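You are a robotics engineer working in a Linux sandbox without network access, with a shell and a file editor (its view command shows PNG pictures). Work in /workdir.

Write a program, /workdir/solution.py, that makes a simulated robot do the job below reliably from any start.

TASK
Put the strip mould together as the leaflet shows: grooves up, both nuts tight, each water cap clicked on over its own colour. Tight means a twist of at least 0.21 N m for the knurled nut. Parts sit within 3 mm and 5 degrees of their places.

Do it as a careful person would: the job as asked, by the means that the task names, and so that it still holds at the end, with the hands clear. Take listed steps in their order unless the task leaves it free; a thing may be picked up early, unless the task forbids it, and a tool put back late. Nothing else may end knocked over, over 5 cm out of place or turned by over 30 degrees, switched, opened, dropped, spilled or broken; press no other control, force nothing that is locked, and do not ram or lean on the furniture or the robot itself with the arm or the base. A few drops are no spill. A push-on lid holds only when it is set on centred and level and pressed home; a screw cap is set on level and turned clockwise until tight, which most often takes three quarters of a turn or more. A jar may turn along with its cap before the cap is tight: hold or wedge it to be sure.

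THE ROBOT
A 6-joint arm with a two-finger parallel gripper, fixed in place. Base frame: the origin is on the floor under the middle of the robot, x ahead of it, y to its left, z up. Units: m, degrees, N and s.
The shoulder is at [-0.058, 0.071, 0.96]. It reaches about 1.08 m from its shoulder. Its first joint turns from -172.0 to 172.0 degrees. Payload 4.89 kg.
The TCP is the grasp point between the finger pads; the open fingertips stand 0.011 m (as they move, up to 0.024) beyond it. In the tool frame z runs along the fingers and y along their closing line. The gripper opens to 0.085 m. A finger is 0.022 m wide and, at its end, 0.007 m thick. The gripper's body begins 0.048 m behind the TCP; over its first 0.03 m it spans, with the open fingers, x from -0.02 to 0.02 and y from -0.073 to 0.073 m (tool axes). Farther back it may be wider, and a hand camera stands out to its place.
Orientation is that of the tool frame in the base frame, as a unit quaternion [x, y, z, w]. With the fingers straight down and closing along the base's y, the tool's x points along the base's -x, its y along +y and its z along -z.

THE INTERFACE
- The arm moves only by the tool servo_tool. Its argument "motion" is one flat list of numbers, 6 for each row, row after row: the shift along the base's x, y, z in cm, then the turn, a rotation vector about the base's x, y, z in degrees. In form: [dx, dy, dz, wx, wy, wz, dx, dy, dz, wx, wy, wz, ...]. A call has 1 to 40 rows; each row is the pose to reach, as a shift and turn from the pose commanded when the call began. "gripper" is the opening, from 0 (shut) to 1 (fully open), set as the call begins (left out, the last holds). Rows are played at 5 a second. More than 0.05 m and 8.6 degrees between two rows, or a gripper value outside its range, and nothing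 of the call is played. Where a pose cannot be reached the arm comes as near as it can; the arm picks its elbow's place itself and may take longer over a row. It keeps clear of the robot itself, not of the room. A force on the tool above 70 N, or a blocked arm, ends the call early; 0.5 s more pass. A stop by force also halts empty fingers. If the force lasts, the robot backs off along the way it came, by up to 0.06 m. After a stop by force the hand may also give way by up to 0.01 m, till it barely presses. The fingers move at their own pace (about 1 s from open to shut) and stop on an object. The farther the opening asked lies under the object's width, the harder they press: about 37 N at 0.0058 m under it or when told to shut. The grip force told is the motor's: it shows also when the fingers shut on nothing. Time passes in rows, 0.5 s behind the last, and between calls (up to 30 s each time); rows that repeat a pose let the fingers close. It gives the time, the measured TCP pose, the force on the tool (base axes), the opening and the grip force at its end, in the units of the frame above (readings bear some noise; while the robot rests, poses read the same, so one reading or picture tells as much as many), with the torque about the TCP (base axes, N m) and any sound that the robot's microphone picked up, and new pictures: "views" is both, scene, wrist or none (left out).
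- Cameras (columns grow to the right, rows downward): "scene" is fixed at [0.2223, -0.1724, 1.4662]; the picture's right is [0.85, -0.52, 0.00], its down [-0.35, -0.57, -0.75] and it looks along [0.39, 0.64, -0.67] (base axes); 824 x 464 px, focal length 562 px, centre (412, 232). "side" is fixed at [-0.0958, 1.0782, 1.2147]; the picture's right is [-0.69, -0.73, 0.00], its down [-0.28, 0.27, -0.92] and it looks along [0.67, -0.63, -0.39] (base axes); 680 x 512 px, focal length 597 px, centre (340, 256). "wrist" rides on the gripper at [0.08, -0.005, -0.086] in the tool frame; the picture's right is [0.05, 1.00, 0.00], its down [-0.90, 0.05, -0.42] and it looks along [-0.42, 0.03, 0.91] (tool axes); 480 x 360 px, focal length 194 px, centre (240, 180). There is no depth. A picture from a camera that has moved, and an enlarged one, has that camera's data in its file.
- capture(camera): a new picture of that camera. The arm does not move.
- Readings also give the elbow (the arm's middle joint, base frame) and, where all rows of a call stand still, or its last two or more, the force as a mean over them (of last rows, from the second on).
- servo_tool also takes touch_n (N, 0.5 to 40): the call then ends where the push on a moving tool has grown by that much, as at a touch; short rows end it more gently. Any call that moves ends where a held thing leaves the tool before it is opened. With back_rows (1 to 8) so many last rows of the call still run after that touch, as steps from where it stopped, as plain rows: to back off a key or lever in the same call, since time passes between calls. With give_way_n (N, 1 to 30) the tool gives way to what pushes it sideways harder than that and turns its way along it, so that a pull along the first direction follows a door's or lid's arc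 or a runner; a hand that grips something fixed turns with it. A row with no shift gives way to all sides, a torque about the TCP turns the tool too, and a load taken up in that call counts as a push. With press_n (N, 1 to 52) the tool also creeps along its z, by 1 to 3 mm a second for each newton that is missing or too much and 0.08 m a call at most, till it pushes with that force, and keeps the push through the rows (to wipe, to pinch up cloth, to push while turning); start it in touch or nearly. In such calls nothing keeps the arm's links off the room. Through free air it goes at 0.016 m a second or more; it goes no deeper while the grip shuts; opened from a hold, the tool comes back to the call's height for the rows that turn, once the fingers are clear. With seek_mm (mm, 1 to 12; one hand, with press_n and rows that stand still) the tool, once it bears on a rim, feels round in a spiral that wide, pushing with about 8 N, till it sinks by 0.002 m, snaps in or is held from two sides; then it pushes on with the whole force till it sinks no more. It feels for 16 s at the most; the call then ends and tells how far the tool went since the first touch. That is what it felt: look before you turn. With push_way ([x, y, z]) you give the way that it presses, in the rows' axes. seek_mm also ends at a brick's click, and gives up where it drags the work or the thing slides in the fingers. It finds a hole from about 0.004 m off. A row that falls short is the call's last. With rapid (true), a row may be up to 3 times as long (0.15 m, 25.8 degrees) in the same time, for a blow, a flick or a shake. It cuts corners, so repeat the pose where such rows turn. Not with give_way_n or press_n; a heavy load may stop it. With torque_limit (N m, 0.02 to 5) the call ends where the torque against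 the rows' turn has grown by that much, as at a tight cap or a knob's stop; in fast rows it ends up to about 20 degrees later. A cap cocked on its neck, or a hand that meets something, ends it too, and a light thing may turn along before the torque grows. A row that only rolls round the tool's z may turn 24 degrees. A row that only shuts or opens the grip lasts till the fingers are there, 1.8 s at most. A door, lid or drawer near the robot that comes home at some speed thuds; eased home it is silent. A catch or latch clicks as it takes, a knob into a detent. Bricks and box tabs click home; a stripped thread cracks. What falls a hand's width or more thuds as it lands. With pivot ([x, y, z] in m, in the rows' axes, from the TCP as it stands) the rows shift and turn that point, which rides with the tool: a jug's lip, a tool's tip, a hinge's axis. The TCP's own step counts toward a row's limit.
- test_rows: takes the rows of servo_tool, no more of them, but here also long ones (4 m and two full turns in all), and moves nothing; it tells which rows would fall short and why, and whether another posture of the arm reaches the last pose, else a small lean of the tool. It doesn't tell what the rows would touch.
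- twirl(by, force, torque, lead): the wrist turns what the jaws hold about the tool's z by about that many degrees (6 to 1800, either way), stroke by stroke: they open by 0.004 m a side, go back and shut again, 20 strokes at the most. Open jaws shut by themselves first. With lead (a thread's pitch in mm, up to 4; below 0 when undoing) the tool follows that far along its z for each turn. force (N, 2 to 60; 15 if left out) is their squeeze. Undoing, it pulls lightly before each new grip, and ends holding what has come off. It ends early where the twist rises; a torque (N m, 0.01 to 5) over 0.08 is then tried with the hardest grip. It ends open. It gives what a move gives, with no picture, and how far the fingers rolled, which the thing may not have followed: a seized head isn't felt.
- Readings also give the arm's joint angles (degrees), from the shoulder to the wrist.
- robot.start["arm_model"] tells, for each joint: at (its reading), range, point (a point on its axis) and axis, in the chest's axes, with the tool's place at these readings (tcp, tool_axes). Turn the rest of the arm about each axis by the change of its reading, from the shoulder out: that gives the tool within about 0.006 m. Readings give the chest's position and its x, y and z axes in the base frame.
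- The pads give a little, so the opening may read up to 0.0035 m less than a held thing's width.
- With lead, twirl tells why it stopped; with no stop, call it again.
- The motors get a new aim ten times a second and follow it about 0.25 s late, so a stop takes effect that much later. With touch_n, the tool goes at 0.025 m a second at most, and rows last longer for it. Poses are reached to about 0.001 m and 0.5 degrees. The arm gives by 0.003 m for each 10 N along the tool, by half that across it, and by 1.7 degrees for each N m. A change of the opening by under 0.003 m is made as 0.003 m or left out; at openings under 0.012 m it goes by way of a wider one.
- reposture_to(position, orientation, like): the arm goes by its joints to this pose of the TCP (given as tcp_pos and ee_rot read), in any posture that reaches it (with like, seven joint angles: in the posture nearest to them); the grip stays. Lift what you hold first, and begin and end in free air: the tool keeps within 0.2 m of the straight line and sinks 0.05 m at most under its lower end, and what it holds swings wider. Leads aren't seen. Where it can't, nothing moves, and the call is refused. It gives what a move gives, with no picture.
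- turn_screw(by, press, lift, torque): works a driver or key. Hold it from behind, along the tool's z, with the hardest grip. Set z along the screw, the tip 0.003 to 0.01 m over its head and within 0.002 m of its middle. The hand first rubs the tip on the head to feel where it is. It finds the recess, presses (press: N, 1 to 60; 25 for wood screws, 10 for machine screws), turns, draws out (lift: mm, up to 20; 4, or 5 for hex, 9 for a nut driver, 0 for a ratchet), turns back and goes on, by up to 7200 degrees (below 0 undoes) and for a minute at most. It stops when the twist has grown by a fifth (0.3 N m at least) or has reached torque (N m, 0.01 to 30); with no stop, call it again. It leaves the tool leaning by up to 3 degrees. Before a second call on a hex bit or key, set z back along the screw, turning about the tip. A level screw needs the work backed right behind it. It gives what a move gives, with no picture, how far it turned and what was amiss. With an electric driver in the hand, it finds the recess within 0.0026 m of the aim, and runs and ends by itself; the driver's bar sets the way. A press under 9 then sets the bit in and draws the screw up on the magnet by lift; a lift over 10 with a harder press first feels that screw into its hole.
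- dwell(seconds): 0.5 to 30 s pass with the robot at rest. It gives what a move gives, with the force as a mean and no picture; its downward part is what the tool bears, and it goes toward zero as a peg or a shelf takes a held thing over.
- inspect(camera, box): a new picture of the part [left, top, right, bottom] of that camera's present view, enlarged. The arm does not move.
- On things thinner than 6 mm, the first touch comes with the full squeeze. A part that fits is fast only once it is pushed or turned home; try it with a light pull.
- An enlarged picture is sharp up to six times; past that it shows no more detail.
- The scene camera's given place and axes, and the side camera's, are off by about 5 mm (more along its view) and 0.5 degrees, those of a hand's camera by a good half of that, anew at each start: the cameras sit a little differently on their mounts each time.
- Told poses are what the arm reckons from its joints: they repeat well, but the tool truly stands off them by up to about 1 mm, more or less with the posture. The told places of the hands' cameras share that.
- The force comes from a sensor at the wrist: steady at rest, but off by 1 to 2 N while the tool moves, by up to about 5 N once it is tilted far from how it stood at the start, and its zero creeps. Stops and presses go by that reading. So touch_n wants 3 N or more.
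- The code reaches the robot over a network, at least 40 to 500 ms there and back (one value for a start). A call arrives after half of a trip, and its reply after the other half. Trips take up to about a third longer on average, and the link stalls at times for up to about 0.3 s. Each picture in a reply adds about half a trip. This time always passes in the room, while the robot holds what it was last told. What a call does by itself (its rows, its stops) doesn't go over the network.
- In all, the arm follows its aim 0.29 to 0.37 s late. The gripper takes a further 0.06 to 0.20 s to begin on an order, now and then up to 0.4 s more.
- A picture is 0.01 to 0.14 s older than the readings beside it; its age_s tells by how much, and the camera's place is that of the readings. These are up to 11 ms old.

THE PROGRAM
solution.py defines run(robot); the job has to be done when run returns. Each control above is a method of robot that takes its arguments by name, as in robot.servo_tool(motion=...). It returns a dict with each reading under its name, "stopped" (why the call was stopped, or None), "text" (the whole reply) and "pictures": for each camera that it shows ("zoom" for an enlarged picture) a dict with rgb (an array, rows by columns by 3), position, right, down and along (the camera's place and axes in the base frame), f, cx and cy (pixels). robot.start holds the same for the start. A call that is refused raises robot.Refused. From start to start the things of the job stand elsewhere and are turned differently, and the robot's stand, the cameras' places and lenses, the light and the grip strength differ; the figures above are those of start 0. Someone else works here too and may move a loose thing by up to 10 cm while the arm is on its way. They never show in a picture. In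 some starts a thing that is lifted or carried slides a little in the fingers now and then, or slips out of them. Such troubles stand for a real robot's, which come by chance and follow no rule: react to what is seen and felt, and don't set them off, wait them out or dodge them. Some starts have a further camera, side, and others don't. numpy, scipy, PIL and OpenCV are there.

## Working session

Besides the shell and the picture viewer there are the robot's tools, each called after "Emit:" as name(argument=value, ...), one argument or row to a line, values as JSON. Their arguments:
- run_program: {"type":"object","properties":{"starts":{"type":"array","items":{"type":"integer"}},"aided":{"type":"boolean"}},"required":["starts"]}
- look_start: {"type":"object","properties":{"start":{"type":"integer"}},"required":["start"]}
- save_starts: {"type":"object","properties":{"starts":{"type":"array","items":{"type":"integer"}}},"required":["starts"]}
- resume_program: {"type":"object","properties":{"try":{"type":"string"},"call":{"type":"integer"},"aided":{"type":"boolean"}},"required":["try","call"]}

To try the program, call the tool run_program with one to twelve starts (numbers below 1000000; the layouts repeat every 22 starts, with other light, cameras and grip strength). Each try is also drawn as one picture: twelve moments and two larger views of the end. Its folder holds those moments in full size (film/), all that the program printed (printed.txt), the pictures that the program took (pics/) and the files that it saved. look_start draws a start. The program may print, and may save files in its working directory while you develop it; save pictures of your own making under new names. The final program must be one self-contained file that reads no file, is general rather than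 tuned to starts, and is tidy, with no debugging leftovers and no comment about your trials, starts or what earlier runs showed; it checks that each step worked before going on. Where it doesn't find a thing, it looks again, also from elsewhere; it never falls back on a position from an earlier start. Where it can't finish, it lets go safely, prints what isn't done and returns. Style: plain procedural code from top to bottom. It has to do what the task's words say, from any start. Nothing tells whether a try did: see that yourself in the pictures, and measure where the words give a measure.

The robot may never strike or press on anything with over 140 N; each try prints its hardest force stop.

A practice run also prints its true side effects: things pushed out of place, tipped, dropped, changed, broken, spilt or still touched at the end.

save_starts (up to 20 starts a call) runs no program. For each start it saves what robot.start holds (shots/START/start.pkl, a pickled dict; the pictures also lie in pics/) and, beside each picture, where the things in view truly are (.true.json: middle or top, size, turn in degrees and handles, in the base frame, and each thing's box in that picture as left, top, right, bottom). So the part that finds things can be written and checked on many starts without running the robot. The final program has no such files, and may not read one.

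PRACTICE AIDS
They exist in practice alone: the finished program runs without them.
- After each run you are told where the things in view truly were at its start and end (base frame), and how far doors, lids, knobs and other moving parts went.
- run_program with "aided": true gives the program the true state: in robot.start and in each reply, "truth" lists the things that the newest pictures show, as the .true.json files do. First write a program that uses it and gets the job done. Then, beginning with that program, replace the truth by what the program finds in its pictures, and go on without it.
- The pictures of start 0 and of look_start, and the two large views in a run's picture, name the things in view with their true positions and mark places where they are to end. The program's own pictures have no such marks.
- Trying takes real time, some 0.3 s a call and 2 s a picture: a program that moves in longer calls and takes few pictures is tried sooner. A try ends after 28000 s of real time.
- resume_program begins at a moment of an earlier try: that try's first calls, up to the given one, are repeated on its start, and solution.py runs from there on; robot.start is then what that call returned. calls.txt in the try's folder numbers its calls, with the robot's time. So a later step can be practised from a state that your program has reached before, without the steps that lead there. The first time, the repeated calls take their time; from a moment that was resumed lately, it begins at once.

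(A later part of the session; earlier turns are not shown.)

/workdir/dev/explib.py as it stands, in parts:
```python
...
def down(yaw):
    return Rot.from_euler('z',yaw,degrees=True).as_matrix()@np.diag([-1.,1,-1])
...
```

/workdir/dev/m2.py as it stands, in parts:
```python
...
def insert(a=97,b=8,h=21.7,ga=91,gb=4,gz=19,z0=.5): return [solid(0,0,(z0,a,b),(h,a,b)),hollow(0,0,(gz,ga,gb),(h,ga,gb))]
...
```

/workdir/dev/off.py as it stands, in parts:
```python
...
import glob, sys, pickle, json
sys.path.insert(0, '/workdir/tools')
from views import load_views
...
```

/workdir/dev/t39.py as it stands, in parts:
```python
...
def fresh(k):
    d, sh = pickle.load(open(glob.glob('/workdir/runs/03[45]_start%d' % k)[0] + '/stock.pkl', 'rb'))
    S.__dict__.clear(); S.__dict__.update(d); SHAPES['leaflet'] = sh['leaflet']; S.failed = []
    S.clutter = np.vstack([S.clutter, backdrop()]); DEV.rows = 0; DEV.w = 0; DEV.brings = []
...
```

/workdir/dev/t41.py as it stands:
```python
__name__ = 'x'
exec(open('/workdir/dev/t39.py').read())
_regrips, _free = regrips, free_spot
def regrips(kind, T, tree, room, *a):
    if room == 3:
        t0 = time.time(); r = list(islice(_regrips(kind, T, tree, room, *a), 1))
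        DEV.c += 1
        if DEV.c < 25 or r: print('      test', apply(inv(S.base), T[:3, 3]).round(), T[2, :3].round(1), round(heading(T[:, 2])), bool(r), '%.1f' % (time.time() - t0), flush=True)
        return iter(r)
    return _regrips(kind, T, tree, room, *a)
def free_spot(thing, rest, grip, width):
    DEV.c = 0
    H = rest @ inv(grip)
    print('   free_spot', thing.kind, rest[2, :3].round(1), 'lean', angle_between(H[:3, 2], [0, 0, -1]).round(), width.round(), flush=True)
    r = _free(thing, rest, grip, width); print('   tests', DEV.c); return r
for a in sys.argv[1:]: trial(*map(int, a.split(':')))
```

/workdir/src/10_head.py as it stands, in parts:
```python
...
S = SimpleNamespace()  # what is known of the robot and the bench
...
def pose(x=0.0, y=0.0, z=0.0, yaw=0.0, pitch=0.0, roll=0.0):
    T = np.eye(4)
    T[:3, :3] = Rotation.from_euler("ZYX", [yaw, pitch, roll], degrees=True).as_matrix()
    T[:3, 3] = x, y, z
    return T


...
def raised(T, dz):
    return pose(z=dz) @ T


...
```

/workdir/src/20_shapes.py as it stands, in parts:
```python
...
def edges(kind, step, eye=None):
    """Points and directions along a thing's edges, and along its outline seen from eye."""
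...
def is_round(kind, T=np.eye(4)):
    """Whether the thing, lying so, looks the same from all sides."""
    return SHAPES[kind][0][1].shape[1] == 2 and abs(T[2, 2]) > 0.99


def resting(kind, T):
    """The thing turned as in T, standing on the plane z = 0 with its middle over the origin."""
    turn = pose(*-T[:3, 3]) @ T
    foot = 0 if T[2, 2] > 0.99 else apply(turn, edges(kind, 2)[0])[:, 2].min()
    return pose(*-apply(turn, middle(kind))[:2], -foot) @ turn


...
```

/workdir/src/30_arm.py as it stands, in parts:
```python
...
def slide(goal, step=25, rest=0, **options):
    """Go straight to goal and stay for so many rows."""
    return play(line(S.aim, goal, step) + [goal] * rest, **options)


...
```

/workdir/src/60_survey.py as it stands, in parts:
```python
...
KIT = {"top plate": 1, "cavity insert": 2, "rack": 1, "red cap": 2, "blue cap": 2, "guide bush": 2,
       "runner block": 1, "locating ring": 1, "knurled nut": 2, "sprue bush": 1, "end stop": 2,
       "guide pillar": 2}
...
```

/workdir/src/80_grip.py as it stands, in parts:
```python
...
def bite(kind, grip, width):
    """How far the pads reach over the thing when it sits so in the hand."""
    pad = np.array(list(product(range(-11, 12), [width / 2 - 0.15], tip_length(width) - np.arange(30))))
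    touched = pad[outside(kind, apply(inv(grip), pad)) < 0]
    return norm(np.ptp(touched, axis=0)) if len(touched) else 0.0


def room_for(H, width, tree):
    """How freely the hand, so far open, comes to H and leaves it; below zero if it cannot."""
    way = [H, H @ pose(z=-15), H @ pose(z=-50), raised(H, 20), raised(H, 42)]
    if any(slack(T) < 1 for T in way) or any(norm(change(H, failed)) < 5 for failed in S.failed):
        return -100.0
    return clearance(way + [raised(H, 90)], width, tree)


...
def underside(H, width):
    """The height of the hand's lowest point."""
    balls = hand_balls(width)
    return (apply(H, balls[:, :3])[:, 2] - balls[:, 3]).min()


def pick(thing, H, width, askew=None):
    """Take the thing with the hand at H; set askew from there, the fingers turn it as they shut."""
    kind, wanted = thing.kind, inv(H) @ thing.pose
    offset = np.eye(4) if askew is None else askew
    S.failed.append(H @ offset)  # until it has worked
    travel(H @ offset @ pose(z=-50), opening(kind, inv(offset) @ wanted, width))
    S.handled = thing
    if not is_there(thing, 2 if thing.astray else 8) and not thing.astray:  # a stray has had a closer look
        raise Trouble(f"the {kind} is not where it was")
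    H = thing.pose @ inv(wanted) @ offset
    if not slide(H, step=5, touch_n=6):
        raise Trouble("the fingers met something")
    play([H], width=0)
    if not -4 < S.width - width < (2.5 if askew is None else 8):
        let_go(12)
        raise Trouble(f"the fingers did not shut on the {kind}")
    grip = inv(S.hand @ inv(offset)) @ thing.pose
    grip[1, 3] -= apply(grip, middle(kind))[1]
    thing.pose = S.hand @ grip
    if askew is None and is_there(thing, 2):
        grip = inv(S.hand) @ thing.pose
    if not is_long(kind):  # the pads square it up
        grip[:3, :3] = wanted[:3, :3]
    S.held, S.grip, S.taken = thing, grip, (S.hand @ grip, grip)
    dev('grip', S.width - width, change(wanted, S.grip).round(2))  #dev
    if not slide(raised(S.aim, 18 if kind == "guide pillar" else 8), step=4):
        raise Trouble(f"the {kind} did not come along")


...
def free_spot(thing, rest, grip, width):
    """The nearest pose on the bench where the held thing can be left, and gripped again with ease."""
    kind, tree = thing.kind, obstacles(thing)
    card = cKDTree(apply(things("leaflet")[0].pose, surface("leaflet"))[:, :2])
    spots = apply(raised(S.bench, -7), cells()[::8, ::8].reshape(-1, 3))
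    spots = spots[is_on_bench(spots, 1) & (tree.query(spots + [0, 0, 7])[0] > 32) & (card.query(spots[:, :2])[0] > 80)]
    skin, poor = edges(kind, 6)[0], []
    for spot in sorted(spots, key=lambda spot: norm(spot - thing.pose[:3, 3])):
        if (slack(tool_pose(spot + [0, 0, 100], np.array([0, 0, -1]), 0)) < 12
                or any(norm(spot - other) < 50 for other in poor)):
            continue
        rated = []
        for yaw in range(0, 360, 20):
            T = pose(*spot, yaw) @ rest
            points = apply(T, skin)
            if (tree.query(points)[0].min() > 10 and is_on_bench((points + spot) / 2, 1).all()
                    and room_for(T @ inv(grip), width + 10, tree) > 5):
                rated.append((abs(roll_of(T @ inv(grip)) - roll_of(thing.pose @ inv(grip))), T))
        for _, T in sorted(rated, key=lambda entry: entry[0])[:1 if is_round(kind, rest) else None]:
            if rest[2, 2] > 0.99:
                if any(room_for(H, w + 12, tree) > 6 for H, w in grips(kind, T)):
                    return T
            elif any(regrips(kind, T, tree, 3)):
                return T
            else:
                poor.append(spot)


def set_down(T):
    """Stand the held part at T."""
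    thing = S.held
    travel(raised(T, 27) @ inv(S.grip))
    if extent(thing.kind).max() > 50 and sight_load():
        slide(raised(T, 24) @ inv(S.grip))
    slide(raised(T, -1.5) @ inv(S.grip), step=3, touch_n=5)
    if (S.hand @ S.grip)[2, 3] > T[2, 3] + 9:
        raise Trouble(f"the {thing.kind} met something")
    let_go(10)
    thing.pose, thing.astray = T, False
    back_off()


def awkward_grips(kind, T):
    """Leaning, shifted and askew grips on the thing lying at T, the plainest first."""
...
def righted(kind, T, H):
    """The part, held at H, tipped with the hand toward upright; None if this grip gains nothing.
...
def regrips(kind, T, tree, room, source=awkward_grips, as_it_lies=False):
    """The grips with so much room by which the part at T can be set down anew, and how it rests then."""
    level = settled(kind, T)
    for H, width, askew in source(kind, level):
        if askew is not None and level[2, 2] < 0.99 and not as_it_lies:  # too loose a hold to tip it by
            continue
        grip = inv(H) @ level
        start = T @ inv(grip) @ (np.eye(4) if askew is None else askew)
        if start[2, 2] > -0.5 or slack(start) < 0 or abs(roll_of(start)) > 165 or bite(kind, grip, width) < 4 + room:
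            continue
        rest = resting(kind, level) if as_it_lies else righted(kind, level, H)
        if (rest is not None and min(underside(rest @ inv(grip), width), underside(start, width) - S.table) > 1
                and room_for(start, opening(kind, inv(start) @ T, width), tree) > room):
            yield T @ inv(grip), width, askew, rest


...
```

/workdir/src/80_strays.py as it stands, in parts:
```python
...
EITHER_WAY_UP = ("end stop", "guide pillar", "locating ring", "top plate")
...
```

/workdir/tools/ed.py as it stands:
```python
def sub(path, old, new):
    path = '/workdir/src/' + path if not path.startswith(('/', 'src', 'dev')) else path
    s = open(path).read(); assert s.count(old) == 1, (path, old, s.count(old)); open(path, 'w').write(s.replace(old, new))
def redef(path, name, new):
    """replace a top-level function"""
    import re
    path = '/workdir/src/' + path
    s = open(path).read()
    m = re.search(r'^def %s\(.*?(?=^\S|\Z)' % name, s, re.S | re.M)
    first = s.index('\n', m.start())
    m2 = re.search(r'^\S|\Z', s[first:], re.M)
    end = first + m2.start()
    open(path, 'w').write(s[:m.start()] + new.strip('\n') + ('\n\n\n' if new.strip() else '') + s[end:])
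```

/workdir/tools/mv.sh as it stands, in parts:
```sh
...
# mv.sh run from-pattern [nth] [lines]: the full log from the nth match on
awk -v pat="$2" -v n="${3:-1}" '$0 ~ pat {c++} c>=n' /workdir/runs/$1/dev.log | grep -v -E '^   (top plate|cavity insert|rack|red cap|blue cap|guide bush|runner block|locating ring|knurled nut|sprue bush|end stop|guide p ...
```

```bash
cd /workdir && cat /tmp/p1.txt; pkill -f t39.py; (timeout 1500 python3 dev/t39.py 94:3 $(seq 95 98) > /tmp/p1.txt 2>&1 &); timeout 60 python3 dev/t41.py 94:2; cat > dev/t42.py <<'E'
__name__ = 'x'
exec(open('/workdir/dev/t39.py').read())
fresh(94); tree = cKDTree([[0, 0, 0]])
for sc in (0.92, 0.96, 1.0, 1.06):
    S.scale = sc; S.skins = {}
    for kind in KIT:
        if kind in ('rack', 'blue cap', 'top plate', 'locating ring'): continue
        out = []
        for pitch, roll in [(0, 90), (0, 180), (90, 0)]:
            if roll == 180 and kind in EITHER_WAY_UP or pitch and is_round(kind): continue
            T = pose(500, 200, S.table, 20) @ resting(kind, pose(pitch=pitch, roll=roll))
            best = 0
            for H, w, askew in awkward_grips(kind, T):
                if askew is not None: continue
                rest = righted(kind, T, H)
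                if rest is not None and min(underside(rest @ inv(inv(H) @ T), w), underside(H, w) - S.table) > 1: best = max(best, bite(kind, inv(H) @ T, w))
            out.append(((pitch, roll), round(best, 1)))
        print(sc, kind, *out)
E
python3 dev/t42.py | sed 's/np.float64//g'
```

```text
   free_spot guide bush [ 0.  0. -1.] lean 32.0 23.0
      test [295. 145.  19.] [ 0.  0. -1.] 0 False 2.1
      test [279.  65.  19.] [ 0.  0. -1.] 0 False 2.3
      test [263.  17.  19.] [ 0.  0. -1.] 0 False 2.3
      test [311.   1.  19.] [ 0.  0. -1.] 0 False 2.2
      test [263. -47.  19.] [ 0.  0. -1.] 0 False 2.3
      test [359. -31.  19.] [ 0.  0. -1.] 0 False 2.3
      test [343. -79.  19.] [ 0.  0. -1.] 0 False 2.3
      test [279. -95.  19.] [ 0.  0. -1.] 0 False 2.3
      test [ 327. -127.   19.] [ 0.  0. -1.] 0 False 2.3
      test [ 151. -111.   19.] [ 0.  0. -1.] 0 False 2.3
      test [ 279. -159.   19.] [ 0.  0. -1.] 0 False 2.3
      test [  87. -111.   19.] [ 0.  0. -1.] 0 False 2.3
      test [ 183. -159.   19.] [ 0.  0. -1.] 0 False 2.3
      test [ 119. -159.   19.] [ 0.  0. -1.] 0 False 2.3
      test [  23. -111.   19.] [ 0.  0. -1.] 0 False 2.3
      test [  55. -159.   19.] [ 0.  0. -1.] 0 False 2.3
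      test [ -25. -127.   19.] [ 0.  0. -1.] 0 False 2.3
      test [ -73. -111.   19.] [ 0.  0. -1.] 0 False 2.3
      test [-185.   33.   19.] [ 0.  0. -1.] 0 False 2.0
      test [-137. -111.   19.] [ 0.  0. -1.] 0 False 2.3
      test [-185.  -31.   19.] [ 0.  0. -1.] 0 False 2.1
0.92 cavity insert ((0, 90), (26.2)) ((0, 180), (34.8)) ((90, 0), (35.6))
0.92 red cap ((0, 90), (7.2)) ((0, 180), (6.4))
0.92 guide bush ((0, 90), (10.0)) ((0, 180), 0)
0.92 runner block ((0, 90), (18.8)) ((0, 180), (32.6)) ((90, 0), (31.1))
0.92 knurled nut ((0, 90), (10.0)) ((0, 180), (6.7))
0.92 sprue bush ((0, 90), (10.6)) ((0, 180), (4.5))
0.92 end stop ((0, 90), (18.8)) ((90, 0), (33.3))
0.92 guide pillar ((0, 90), (10.0))
0.96 cavity insert ((0, 90), (27.7)) ((0, 180), (35.6)) ((90, 0), (35.6))
0.96 red cap ((0, 90), (7.8)) ((0, 180), (6.4))
0.96 guide bush ((0, 90), (10.6)) ((0, 180), (1.0))
0.96 runner block ((0, 90), (20.1)) ((0, 180), (33.3)) ((90, 0), (31.8))
0.96 knurled nut ((0, 90), (10.6)) ((0, 180), (7.6))
0.96 sprue bush ((0, 90), (10.6)) ((0, 180), (4.5))
0.96 end stop ((0, 90), (20.1)) ((90, 0), (34.1))
0.96 guide pillar ((0, 90), (10.6))
1.0 cavity insert ((0, 90), (28.4)) ((0, 180), (36.4)) ((90, 0), (36.4))
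1.0 red cap ((0, 90), (9.4)) ((0, 180), (10.0))
1.0 guide bush ((0, 90), (10.6)) ((0, 180), (6.7))
1.0 runner block ((0, 90), (21.5)) ((0, 180), (34.1)) ((90, 0), (32.6))
1.0 knurled nut ((0, 90), (11.3)) ((0, 180), (8.1))
1.0 sprue bush ((0, 90), (11.3)) ((0, 180), (5.0))
1.0 end stop ((0, 90), (21.5)) ((90, 0), (34.8))
1.0 guide pillar ((0, 90), (10.6))
1.06 cavity insert ((0, 90), (30.5)) ((0, 180), (36.4)) ((90, 0), (36.4))
1.06 red cap ((0, 90), (10.8)) ((0, 180), (12.2))
1.06 guide bush ((0, 90), (11.4)) ((0, 180), (7.6))
1.06 runner block ((0, 90), (22.8)) ((0, 180), (35.6)) ((90, 0), (34.1))
1.06 knurled nut ((0, 90), (12.8)) ((0, 180), (8.6))
1.06 sprue bush ((0, 90), (12.0)) ((0, 180), (5.8))
1.06 end stop ((0, 90), (22.8)) ((90, 0), (35.6))
1.06 guide pillar ((0, 90), (12.0))
```

```bash
cd /workdir && cat /tmp/p1.txt; pkill -f t39.py; python3 - <<'E'
import sys; sys.path.insert(0,'/workdir/tools')
from ed import *
if 'def shortfall' not in open('/workdir/src/80_grip.py').read():
    sub('80_grip.py', '''def pick(thing, H, width, askew=None):''', '''def shortfall(rest, grip, width):
    """How high over the bench a part so held still is when the fingers are down."""
    return 1 - underside(rest @ inv(grip), width)


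def pick(thing, H, width, askew=None):''')
    sub('80_grip.py', '''        if (rest is not None and min(underside(rest @ inv(grip), width), underside(start, width) - S.table) > 1
                and room_for(''', '''        if rest is None or underside(start, width) < S.table + 1:
            continue
        if (shortfall(rest, grip, width) < 7 * (is_round(kind) and not is_round(kind, rest))  # it cannot topple
                and room_for(''')
    sub('80_grip.py', '''room_for(T @ inv(grip), width + 10, tree) > 5):''', '''room_for(raised(T, lift) @ inv(grip), width + 10, tree) > 5):''')
    sub('80_grip.py', '''    skin, poor = edges(kind, 6)[0], []''', '''    skin, lift, poor = edges(kind, 6)[0], max(0, shortfall(rest, grip, width)), []''')
    sub('80_grip.py', '''    slide(raised(T, -1.5) @ inv(S.grip), step=3, touch_n=5)
    if (S.hand @ S.grip)[2, 3] > T[2, 3] + 9:''', '''    goal = raised(T, max(-1.5, shortfall(raised(T, -S.table), S.grip, S.width))) @ inv(S.grip)
    slide(goal, step=3, touch_n=5)
    if S.hand[2, 3] > goal[2, 3] + 10:''')
E
sed -i 's/min(underside(rest @ inv(inv(H) @ T), w), underside(H, w) - S.table) > 1/underside(H, w) - S.table > 1 and shortfall(rest, inv(H) @ T, w) < 7 * (is_round(kind) and not is_round(kind, rest))/' dev/t42.py; python3 dev/t42.py | sed 's/np.float64//g' | grep -v -E "insert|block|stop"
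```

```text
94 3 layout 6 knurled nut (0, 180) [-375.  -22.] ['a', 'a'] 7 s ok
95 0 layout 7 cavity insert (0, 180) [-289.  -27.] ['a', 'a'] 10 s ok
95 1 layout 7 guide bush (0, 90) [276.  36.] ['aL', 'a'] 7 s ok
95 2 layout 7 knurled nut (0, 180) [255.  87.] ['a', 'a'] 8 s ok
95 3 layout 7 end stop (0, -90) [-360.  -71.] ['aL', 'a'] 17 s ok
96 0 layout 8 cavity insert (0, -90) [-360. -214.] ['aLs', 'a', 'a'] 11 s ok
96 1 layout 8 end stop (0, -90) [-284.   78.] [] 11 s TROUBLE the end stop cannot be gripped
96 2 layout 8 cavity insert (0, -90) [-390. -170.] ['aLs', 'a', 'a'] 10 s ok
96 3 layout 8 end stop (0, -90) [-271.   74.] [] 12 s TROUBLE the end stop cannot be gripped
97 0 layout 9 cavity insert (0, -90) [-343.  -20.] ['a', 'a'] 4 s ok
97 1 layout 9 cavity insert (0, -90) [-353.  -38.] ['a', 'a'] 4 s ok
97 2 layout 9 cavity insert (0, 90) [-317.  -18.] ['a', 'a'] 3 s ok
97 3 layout 9 cavity insert (0, 90) [-323.   -6.] ['a', 'a'] 3 s ok
98 0 layout 10 red cap (0, 90) [-303.  -26.] ['aL', 'a'] 11 s ok
98 1 layout 10 red cap (0, -90) [-318.  -44.] ['a'] 1 s ok
98 2 layout 10 red cap (0, 180) [-315.  -37.] ['a', 'a'] 15 s ok
98 3 layout 10 red cap (0, -90) [-307.  -69.] ['aL', 'a'] 4 s ok
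0.92 red cap ((0, 90), (7.2)) ((0, 180), (13.6))
0.92 guide bush ((0, 90), (10.0)) ((0, 180), (7.8))
0.92 knurled nut ((0, 90), (10.0)) ((0, 180), (8.5))
0.92 sprue bush ((0, 90), (10.6)) ((0, 180), (9.9))
0.92 guide pillar ((0, 90), (10.0))
0.96 red cap ((0, 90), (7.8)) ((0, 180), (14.2))
0.96 guide bush ((0, 90), (10.6)) ((0, 180), (7.8))
0.96 knurled nut ((0, 90), (10.6)) ((0, 180), (8.5))
0.96 sprue bush ((0, 90), (10.6)) ((0, 180), (9.9))
0.96 guide pillar ((0, 90), (10.6))
1.0 red cap ((0, 90), (9.4)) ((0, 180), (15.0))
1.0 guide bush ((0, 90), (10.6)) ((0, 180), (8.5))
1.0 knurled nut ((0, 90), (11.3)) ((0, 180), (9.2))
1.0 sprue bush ((0, 90), (11.3)) ((0, 180), (10.6))
1.0 guide pillar ((0, 90), (10.6))
1.06 red cap ((0, 90), (10.8)) ((0, 180), (16.4))
1.06 guide bush ((0, 90), (11.4)) ((0, 180), (8.5))
1.06 knurled nut ((0, 90), (12.8)) ((0, 180), (9.9))
1.06 sprue bush ((0, 90), (12.0)) ((0, 180), (11.3))
1.06 guide pillar ((0, 90), (12.0))
```

```bash
cd /workdir && ls && wc -l src/*.py solution.py && diff -r src src_bak_036 | head -300
```

```text
__pycache__
build.sh
cache
dev
final.sh
pics
runs
shots
solution.py
src
src_bak_014b
src_bak_020
src_bak_027
src_bak_036
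start0
tools
    78 src/10_head.py
   149 src/20_shapes.py
   160 src/30_arm.py
   245 src/40_vision.py
   150 src/50_base.py
   270 src/60_survey.py
    73 src/70_ways.py
   271 src/80_grip.py
   208 src/80_strays.py
   248 src/90_job.py
  1806 solution.py
  3658 total
diff -r src/20_shapes.py src_bak_036/20_shapes.py
95,97c95,96
<     points = np.array([(x + side * level[1], y + side * level[-1], level[0])
<                        for (x, y), levels, _ in SHAPES[kind] for level in levels for side in (-1, 1)])
<     return np.array(list(product(*zip(points.min(0), points.max(0))))) * S.scale
---
>     points = edges(kind, 2)[0]
>     return np.array(list(product(*zip(points.min(0), points.max(0)))))
diff -r src/70_ways.py src_bak_036/70_ways.py
44,45d43
<     if width is not None and width < S.width - 20:
<         play([S.aim], width)
diff -r src/80_grip.py src_bak_036/80_grip.py
63c63
<     """See how the part sits in the fingers; False if it is not seen there."""
---
>     """See how the part sits in the fingers."""
74c74
<         return False
---
>         raise Trouble(f"the {kind} is not seen in the fingers")
76d75
<     return True
92,96d90
< def shortfall(rest, grip, width):
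<     """How high over the bench a part so held still is when the fingers are down."""
<     return 1 - underside(rest @ inv(grip), width)
< 
< 
143c137
<     skin, lift, poor = edges(kind, 6)[0], max(0, shortfall(rest, grip, width)), []
---
>     skin = edges(kind, 6)[0]
145,146c139
<         if (slack(tool_pose(spot + [0, 0, 100], np.array([0, 0, -1]), 0)) < 12
<                 or any(norm(spot - other) < 50 for other in poor)):
---
>         if slack(tool_pose(spot + [0, 0, 100], np.array([0, 0, -1]), 0)) < 12:
153c146
<                     and room_for(raised(T, lift) @ inv(grip), width + 10, tree) > 5):
---
>                     and room_for(T @ inv(grip), width + 10, tree) > 5):
155,159c148,150
<         for _, T in sorted(rated, key=lambda entry: entry[0])[:1 if is_round(kind, rest) else None]:
<             if rest[2, 2] > 0.99:
<                 if any(room_for(H, w + 12, tree) > 6 for H, w in grips(kind, T)):
<                     return T
<             elif any(regrips(kind, T, tree, 3)):
---
>         for _, T in sorted(rated, key=lambda entry: entry[0]):
>             if any((room_for(H, w + 12, tree) > 6 for H, w in grips(kind, T)) if T[2, 2] > 0.99
>                    else regrips(kind, T, tree, 3)):
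161,162d151
<             else:
<                 poor.append(spot)
169c158,159
<     if extent(thing.kind).max() > 50 and sight_load():
---
>     if extent(thing.kind).max() > 50:
>         sight_load()
171,173c161,162
<     goal = raised(T, max(-1.5, shortfall(raised(T, -S.table), S.grip, S.width))) @ inv(S.grip)
<     slide(goal, step=3, touch_n=5)
<     if S.hand[2, 3] > goal[2, 3] + 10:
---
>     slide(raised(T, -1.5) @ inv(S.grip), step=3, touch_n=5)
>     if (S.hand @ S.grip)[2, 3] > T[2, 3] + 9:
185c174
<     if is_round(kind) or abs(T[2, 0]) > 0.9:
---
>     if is_round(kind) or not upright:
198c187
<             elif width < 25:
---
>             elif width < 20:
242,243d230
<         if askew is not None and level[2, 2] < 0.99 and not as_it_lies:  # too loose a hold to tip it by
<             continue
249,251c236
<         if rest is None or underside(start, width) < S.table + 1:
<             continue
<         if (shortfall(rest, grip, width) < 7 * (is_round(kind) and not is_round(kind, rest))  # it cannot topple
---
>         if (rest is not None and min(underside(rest @ inv(grip), width), underside(start, width) - S.table) > 1
diff -r src/90_job.py src_bak_036/90_job.py
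48,49c48
<         if not sight_load():
<             raise Trouble(f"the {kind} is not seen in the fingers")
---
>         sight_load()
54d52
<         short = S.hand[2, 3] - goal[2, 3]
56c54,57
<             short = apply(S.hand @ S.grip - S.base @ place, corners(kind))[:, 2].max() if sight_load() else np.inf
---
>             sight_load()
>         short = (apply(S.hand @ S.grip, corners(kind)) - apply(S.base @ place, corners(kind)))[:, 2].max()
>         if not is_long(kind):
>             short = S.hand[2, 3] - goal[2, 3]
```

```bash
cd /workdir && cat src/10_head.py src/20_shapes.py src/30_arm.py
```

```text
"""Put the strip mould together.

Lengths are in mm, angles in degrees, forces in N. A pose is a 4 x 4 matrix in the
robot's base frame. Things are located by fitting their edges to the wrist camera's
pictures; every part is looked at before it is gripped, in the hand, and once it is in.
"""
from itertools import combinations, islice, permutations, product
from types import SimpleNamespace

import cv2
import numpy as np
from numpy.linalg import inv, norm
from scipy import ndimage
from scipy.optimize import least_squares
from scipy.spatial import Delaunay, cKDTree
from scipy.spatial.transform import Rotation

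S = SimpleNamespace()  # what is known of the robot and the bench


class Trouble(Exception):
    """A step did not work out."""


# ---------------------------------------------------------------- poses

def pose(x=0.0, y=0.0, z=0.0, yaw=0.0, pitch=0.0, roll=0.0):
    T = np.eye(4)
    T[:3, :3] = Rotation.from_euler("ZYX", [yaw, pitch, roll], degrees=True).as_matrix()
    T[:3, 3] = x, y, z
    return T


def twist(v):
    """The pose for a shift and a rotation vector."""
    T = np.eye(4)
    T[:3, :3] = Rotation.from_rotvec(v[3:6], degrees=True).as_matrix()
    T[:3, 3] = v[:3]
    return T


def change(A, B):
    """Shift and rotation vector, in the outer frame's axes, that lead from pose A to B."""
    turn = Rotation.from_matrix(B[:3, :3] @ A[:3, :3].T).as_rotvec(degrees=True)
    return np.r_[B[:3, 3] - A[:3, 3], turn]


def changed(A, v):
    T = twist(v)
    T[:3, :3] = T[:3, :3] @ A[:3, :3]
    T[:3, 3] += A[:3, 3]
    return T


def raised(T, dz):
    return pose(z=dz) @ T


def apply(T, points):
    return np.asarray(points, float) @ T[:3, :3].T + T[:3, 3]


def unit(v):
    return v / (norm(v, axis=-1, keepdims=True) + 1e-12)


def heading(v):
    return np.degrees(np.arctan2(v[1], v[0]))


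def angle_between(a, b):
    return np.degrees(np.arccos(np.clip(unit(np.array(a, float)) @ unit(np.array(b, float)), -1, 1)))


def wrapped(angle):
    return (angle + 180) % 360 - 180


# ---------------------------------------------------------------- the kit
# A shape is a list of stacks. A stack's levels are (z, radius) or (z, half x, half y).
# The sizes are nominal; the kit's scale is measured at the start.

def solid(*levels, at=(0, 0)):
    return np.array(at, float), np.array(levels, float), True


def hollow(*levels, at=(0, 0)):
    return np.array(at, float), np.array(levels, float), False


NIPPLES = [(x, -55.9) for x in (-110, -55, 55, 110)]
SHAPES = {
    "base": [solid((0, 152, 55), (8, 152, 55), at=(0, -15)),
             solid((8, 146, 36), (19, 146, 36)),
             hollow((8, 19.35, 7.4), (19, 19.35, 7.4))]
    + [hollow((8, 97.35, 8.4), (19, 97.35, 8.4), at=(0, y)) for y in (-19, 19)]
    + [hollow((8, 7.35, 22.4), (19, 7.35, 22.4), at=(x, 0)) for x in (-109, 109)]
    + [hollow((8, 6.3), (19, 6.3), at=(x, 0)) for x in (-130, 130)]
    + [solid((20, 3.7), (56, 3.8), (57, 3), at=(x, 0)) for x in (-62, 62)]
    + [solid((8, 9.4), (18, 9.4), (18, 4.4), (27.6, 4.4), (30, 3), at=at) for at in NIPPLES],
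    "runner block": [solid((0.7, 18, 7), (21.4, 18, 7), (22, 17.4, 6.4)), hollow((20, 2, 7), (22, 2, 7))],
    "cavity insert": [solid((0.5, 97, 8), (21.6, 97, 8), (22, 96.6, 7.6)),
                      hollow((19.6, 92.5, 3.7), (22, 92.5, 3.7))],
    "end stop": [solid((0, 21, 6), (1, 22, 7), (21, 22, 7), (22, 21, 6))],
    "guide pillar": [solid((0, 4.8), (1.4, 6), (55.6, 6), (57, 4.8))],
    "top plate": [solid((0.7, 146, 28), (11.2, 146, 28), (12, 145.2, 27.2))]
    + [hollow((0.7, r), (11.3, r), (12, r + 0.7), at=(x, 0))
       for x, r in ((-130, 9.45), (-62, 4.6), (0, 6.35), (62, 4.6), (130, 9.45))],
    "guide bush": [solid((0.8, 8.9), (11, 8.9), (11, 12), (19.6, 12)),
                   hollow((0.8, 6.3), (19.6, 6.3))],
    "sprue bush": [solid((1, 6), (11, 6), (11, 11), (20.3, 11), (22, 9.5)),
                   hollow((17.8, 1.5), (22, 4.2))],
    "locating ring": [solid((0, 20), (8.4, 20)), hollow((0, 11.35), (8.4, 11.35))],
    "knurled nut": [solid((0, 9), (5, 9), (5, 14.7), (14.5, 14.7)),
                    hollow((0, 4.35), (14.5, 4.35))],
    "red cap": [solid((0, 8), (16.5, 8), (18, 6.5)), hollow((0, 4.8), (13, 4.8))],
    "rack": [solid((0, 65, 24), (18, 65, 24))]
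    + [hollow((4, 7), (18, 7), at=(x, 0)) for x in (-45, 0, 45)],
}
SHAPES["blue cap"] = SHAPES["red cap"]


def outside(kind, points):
    """Roughly how far points (in the thing's frame) lie outside it; below zero inside."""
    points = points / S.scale
    gap = np.full(points.shape[:-1], np.inf)
    for at, levels, is_solid in SHAPES[kind]:
        x, y, z = points[..., 0] - at[0], points[..., 1] - at[1], points[..., 2]
        half = [np.interp(z, levels[:, 0], size) for size in levels.T[1:]]
        if len(half) == 1:
            d = np.hypot(x, y) - half[0]
        else:
            d = np.maximum(abs(x) - half[0], abs(y) - half[1])
        d = np.maximum(d, np.maximum(levels[0, 0] - z, z - levels[-1, 0]))
        gap = np.minimum(gap, d) if is_solid else np.maximum(gap, -d)
    return gap * S.scale


def edges(kind, step, eye=None):
    """Points and directions along a thing's edges, and along its outline seen from eye."""
    def count(length):  # the short edges of a long thing are sampled more densely
        return int(max(length, np.sqrt(length * SHAPES[kind][0][1][0, 1] * 1.5)) / step)

    points, ways = [], []
    for at, levels, is_solid in SHAPES[kind]:
        lines, tall = [], np.flatnonzero(np.diff(levels[:, 0]) > 3)
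        if levels.shape[1] == 2:
            for z, r in levels:
                a = np.linspace(0, 2 * np.pi, max(6, count(2 * np.pi * r)), endpoint=False)
                points.append(np.c_[at[0] + r * np.cos(a), at[1] + r * np.sin(a), 0 * a + z])
                ways.append(np.c_[-np.sin(a), np.cos(a), 0 * a])
            if is_solid and eye is not None:
                z, r = levels.T
                to_eye = eye[:2] / S.scale - at
                spread = np.arccos(np.minimum(1, r / (norm(to_eye) + 1e-9)))
                for a in np.radians(heading(to_eye)) + np.array([spread, -spread]):
                    q = np.c_[at[0] + r * np.cos(a), at[1] + r * np.sin(a), z]
                    lines += [(q[i], q[i + 1]) for i in tall]
        else:
            q = np.array([[[at[0] + i * a, at[1] + j * b, z]
                           for i, j in ((1, 1), (-1, 1), (-1, -1), (1, -1))] for z, a, b in levels])
            lines += [(ring[k], ring[k - 1]) for ring in q for k in range(4)]
            lines += [(q[i, k], q[i + 1, k]) for i in tall for k in range(4)]
        for a, b in lines:
            n = count(norm(b - a))
            points.append(a + (b - a) * ((np.arange(n) + 0.5) / max(n, 1))[:, None])
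            ways.append(np.tile(unit(b - a), (n, 1)))
    return np.vstack(points) * S.scale, np.vstack(ways)


def corners(kind):
    """The corners of the box round a thing, in its own frame."""
    points = np.array([(x + side * level[1], y + side * level[-1], level[0])
                       for (x, y), levels, _ in SHAPES[kind] for level in levels for side in (-1, 1)])
    return np.array(list(product(*zip(points.min(0), points.max(0))))) * S.scale


def middle(kind):
    return corners(kind).mean(0)


def extent(kind):
    return np.ptp(corners(kind), axis=0)


def is_long(kind):
    return extent(kind).max() > 100


def is_round(kind, T=np.eye(4)):
    """Whether the thing, lying so, looks the same from all sides."""
    return SHAPES[kind][0][1].shape[1] == 2 and abs(T[2, 2]) > 0.99


def resting(kind, T):
    """The thing turned as in T, standing on the plane z = 0 with its middle over the origin."""
    turn = pose(*-T[:3, 3]) @ T
    foot = 0 if T[2, 2] > 0.99 else apply(turn, edges(kind, 2)[0])[:, 2].min()
    return pose(*-apply(turn, middle(kind))[:2], -foot) @ turn


def settled(kind, T):
    """The thing at T, tipped about its middle by the least turn that lays it level."""
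    up = T[2, :3]
    level = [unit(up * keep) for keep in ([(1, 1, 0), (0, 0, 1)] if is_round(kind) else np.eye(3))]
    turn = Rotation.align_vectors([up], [max(level, key=lambda way: way @ up)])[0]
    return T @ twist(np.r_[middle(kind), turn.as_rotvec(degrees=True)]) @ pose(*-middle(kind))


def is_flat(kind, T):
    """Whether the thing lies level on the bench itself."""
    return np.allclose(T[2], raised(resting(kind, settled(kind, T)), S.table)[2], atol=0.01)


def scenery(without=None):
    return [(thing.kind, thing.pose) for thing in S.things if thing is not without]


def add_thing(kind, T):
    S.things.append(SimpleNamespace(kind=kind, pose=T, fitted=kind == "base", astray=False))
    return S.things[-1]


def things(kind):
    return [thing for thing in S.things if thing.kind == kind]


# ---------------------------------------------------------------- the arm

def read_arm(start):
    """Link lengths of the arm, from its model."""
    model = start["arm_model"]
    point = (np.array(model["point"]) + start["chest position"]) * 1000
    axis = np.array(model["axis"])
    tcp = (np.array(model["tcp"]) + start["chest position"]) * 1000
    S.shoulder = np.r_[point[0, :2], point[1, 2]]
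    S.upper_arm = norm(np.cross(point[3] - point[1], axis[1]))
    S.forearm = norm(np.cross(point[4] - point[3], axis[1]))
    S.wrist_side = (point[5] - point[0]) @ axis[1]
    S.wrist_ahead = abs((point[6] - point[5]) @ axis[5])
    S.tool_length = abs((tcp - point[5]) @ axis[6])


def wrist(position, way):
    """For a tool at position pointing along way: the wrist's centre, its side and forward axes."""
    centre = position - S.tool_length * way
    out = (centre - S.shoulder)[:2]
    turn = np.arctan2(out[1], out[0]) - np.arcsin(min(1, S.wrist_side / norm(out)))
    side = np.array([-np.sin(turn), np.cos(turn), 0])
    return centre, side, unit(np.cross(way, side))


def roll_of(T):
    """The last joint's angle; zero with the camera on the robot's side."""
    ahead = wrist(T[:3, 3], T[:3, 2])[2]
    return np.degrees(np.arctan2(ahead @ T[:3, 1], -ahead @ T[:3, 0]))


def tool_pose(position, way, roll):
    T = np.eye(4)
    back = -wrist(position, way)[2]
    T[:3] = np.c_[back, np.cross(way, back), way, position]
    return T @ pose(yaw=roll)


def hand_down(position, yaw, lean=0.0):
    """Fingers down, the camera behind them as seen along yaw, the tips leaning ahead."""
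    return pose(*position, yaw=yaw, pitch=180 - lean)


def forearm_end(T):
    centre, side, ahead = wrist(T[:3, 3], T[:3, 2])
    return centre - S.wrist_ahead * ahead - S.wrist_side * side


def slack(T):
    """How much of the arm's length is to spare at this pose; below zero it is out of reach."""
    if abs(roll_of(T)) > 172:
        return -100.0
    span = norm(forearm_end(T) - S.shoulder)
    return min(S.upper_arm + S.forearm - 3 - span, span - 170)


def tip_length(width):
    """How far the fingertips stand beyond the TCP; the fingers swing on 57.5 mm links."""
    return np.sqrt(57.5 ** 2 - (width / 2 - 5.5) ** 2) - 33.3


def hand_balls(width):
    """The gripper and its camera as balls (x, y, z, radius) in the tool frame."""
    y, tip = width / 2, tip_length(width)
    finger = [(x, y + 3.7, tip - back, 3.7)
              for x in (-7.6, -2.5, 2.5, 7.6) for back in np.linspace(3.7, 36, 8)]
    finger += [(x, y + out, tip - back, 1.5) for x in (-9.6, 9.6) for out in (1.4, 5.8) for back in (1.5, 8)]
    finger += [(x, y + 7, tip - back, 6) for x in (-3, 3) for back in (24, 33)]
    finger += [(x, side, z, 11) for x in (-8, 8) for side, z in (
        (y + 12, tip - 48), (y + 21, tip - 55), (y / 2 + 38, tip - 72), (y / 4 + 46, -70),
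        (y / 4 + 46, -88), (y / 2 + 12, -48), (y / 4 + 14, -64), (34, -88))]
    finger = np.array(finger)
    body = [(x, y, -60, 12) for x in (-8, 8) for y in (-12, 0, 12)]
    body += [(0, 0, -98, 38), (0, 0, -135, 42), (0, 0, -170, 42), (0, 0, -205, 42),
             (-42, 0, -118, 27), (*apply(S.mount, [0, 0, -17]), 25), (52, 0, -120, 14)]
    return np.vstack([finger, finger * [1, -1, 1, 1], body])


def robot_balls(T, width):
    """The hand, wrist and forearm as balls in the base frame."""
    hand = hand_balls(width)
    centre, side, ahead = wrist(T[:3, 3], T[:3, 2])
    end = forearm_end(T)
    span = min(norm(end - S.shoulder), S.upper_arm + S.forearm)
    along = (span ** 2 + S.upper_arm ** 2 - S.forearm ** 2) / (2 * span)
    out = unit(end - S.shoulder)
    elbow = (S.shoulder + along * out
             + np.sqrt(max(0, S.upper_arm ** 2 - along ** 2)) * np.cross(out, side))
    chain = [centre, centre - (S.wrist_ahead + 15) * ahead, end - 20 * side, elbow]
    links = np.vstack([np.linspace(a, b, 6) for a, b in zip(chain, chain[1:])])
    return np.vstack([np.c_[apply(T, hand[:, :3]), hand[:, 3]],
                      np.c_[links, np.full(len(links), 46)]])


def note(reply):
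    """Take over the readings of a reply."""
    S.reply = reply
    S.hand = pose(*np.array(reply["tcp_pos"]) * 1000)
    S.hand[:3, :3] = Rotation.from_quat(reply["ee_rot"]).as_matrix()
    S.width = reply["width"] * 1000
    S.force = np.array(reply.get("mean force", reply["wrist_force"]))
    S.clicked |= any(row.startswith("heard") and ("snap" in row or "click" in row)
                     for row in reply["text"].splitlines())


def play(poses, width=None, **options):
    """Move through the poses, one a row. True if the arm got through them all.

    Rows count from the commanded pose, which the robot does not tell; S.aim keeps track of it.
    """
    if width is not None:
        options["gripper"] = float(np.clip(width / 85, 0, 1))
    for first in range(0, len(poses), 40):
        batch = poses[first:first + 40]
        rows = np.array([change(S.aim, T) for T in batch])
        note(S.robot.servo_tool(motion=(rows / [10, 10, 10, 1, 1, 1]).ravel().tolist(), **options))
        dev_move(batch, options)  #dev
        if "on the row's line" in S.reply["text"] and "touch_n" in options:
            way = rows[-1, :3]
            S.aim = changed(S.aim, rows[-1] * (change(S.aim, S.hand)[:3] @ way) / (way @ way + 1e-9))
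            return False
        if S.reply["stopped"] or "out of reach" in S.reply["text"]:
            S.aim, S.steady = S.hand.copy(), 0
            if S.held and "left the tool" in S.reply["text"]:
                raise Trouble(f"the {S.held.kind} has slipped out of the fingers")
            return False
        S.aim = batch[-1].copy()
        if norm(S.force) < 8 and "touch_n" not in options:
            off = change(S.aim, S.hand)
            S.steady = 1 if norm(off[:3]) > 3 or norm(off[3:]) > 2 else min(S.steady + 1, 20)
            S.aim = changed(S.aim, off / S.steady)
    return True


def line(A, B, step):
    """Poses from A to B in rows of at most step."""
    v = change(A, B)
    n = int(max(1, np.ceil(norm(v[:3]) / step), np.ceil(norm(v[3:]) / 7)))
    return [changed(A, v * (i + 1) / n) for i in range(n)]


def slide(goal, step=25, rest=0, **options):
    """Go straight to goal and stay for so many rows."""
    return play(line(S.aim, goal, step) + [goal] * rest, **options)


def swing(A, B):
    """Rows from A to B that keep the last joint within its range."""
    rolls = roll_of(A), roll_of(B)
    n = max(1, int(norm(change(A, B)[:3]) / 40))
    while True:
        poses = [tool_pose((1 - t) * A[:3, 3] + t * B[:3, 3], unit((1 - t) * A[:3, 2] + t * B[:3, 2]),
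                           (1 - t) * rolls[0] + t * rolls[1]) for t in np.arange(1, n + 1) / n]
        steps = np.array([change(a, b) for a, b in zip([A] + poses, poses)])
        excess = max(norm(steps[:, :3], axis=1).max() / 40, norm(steps[:, 3:], axis=1).max() / 8)
        if excess <= 1:
            return poses
        n = int(n * excess) + 1
```

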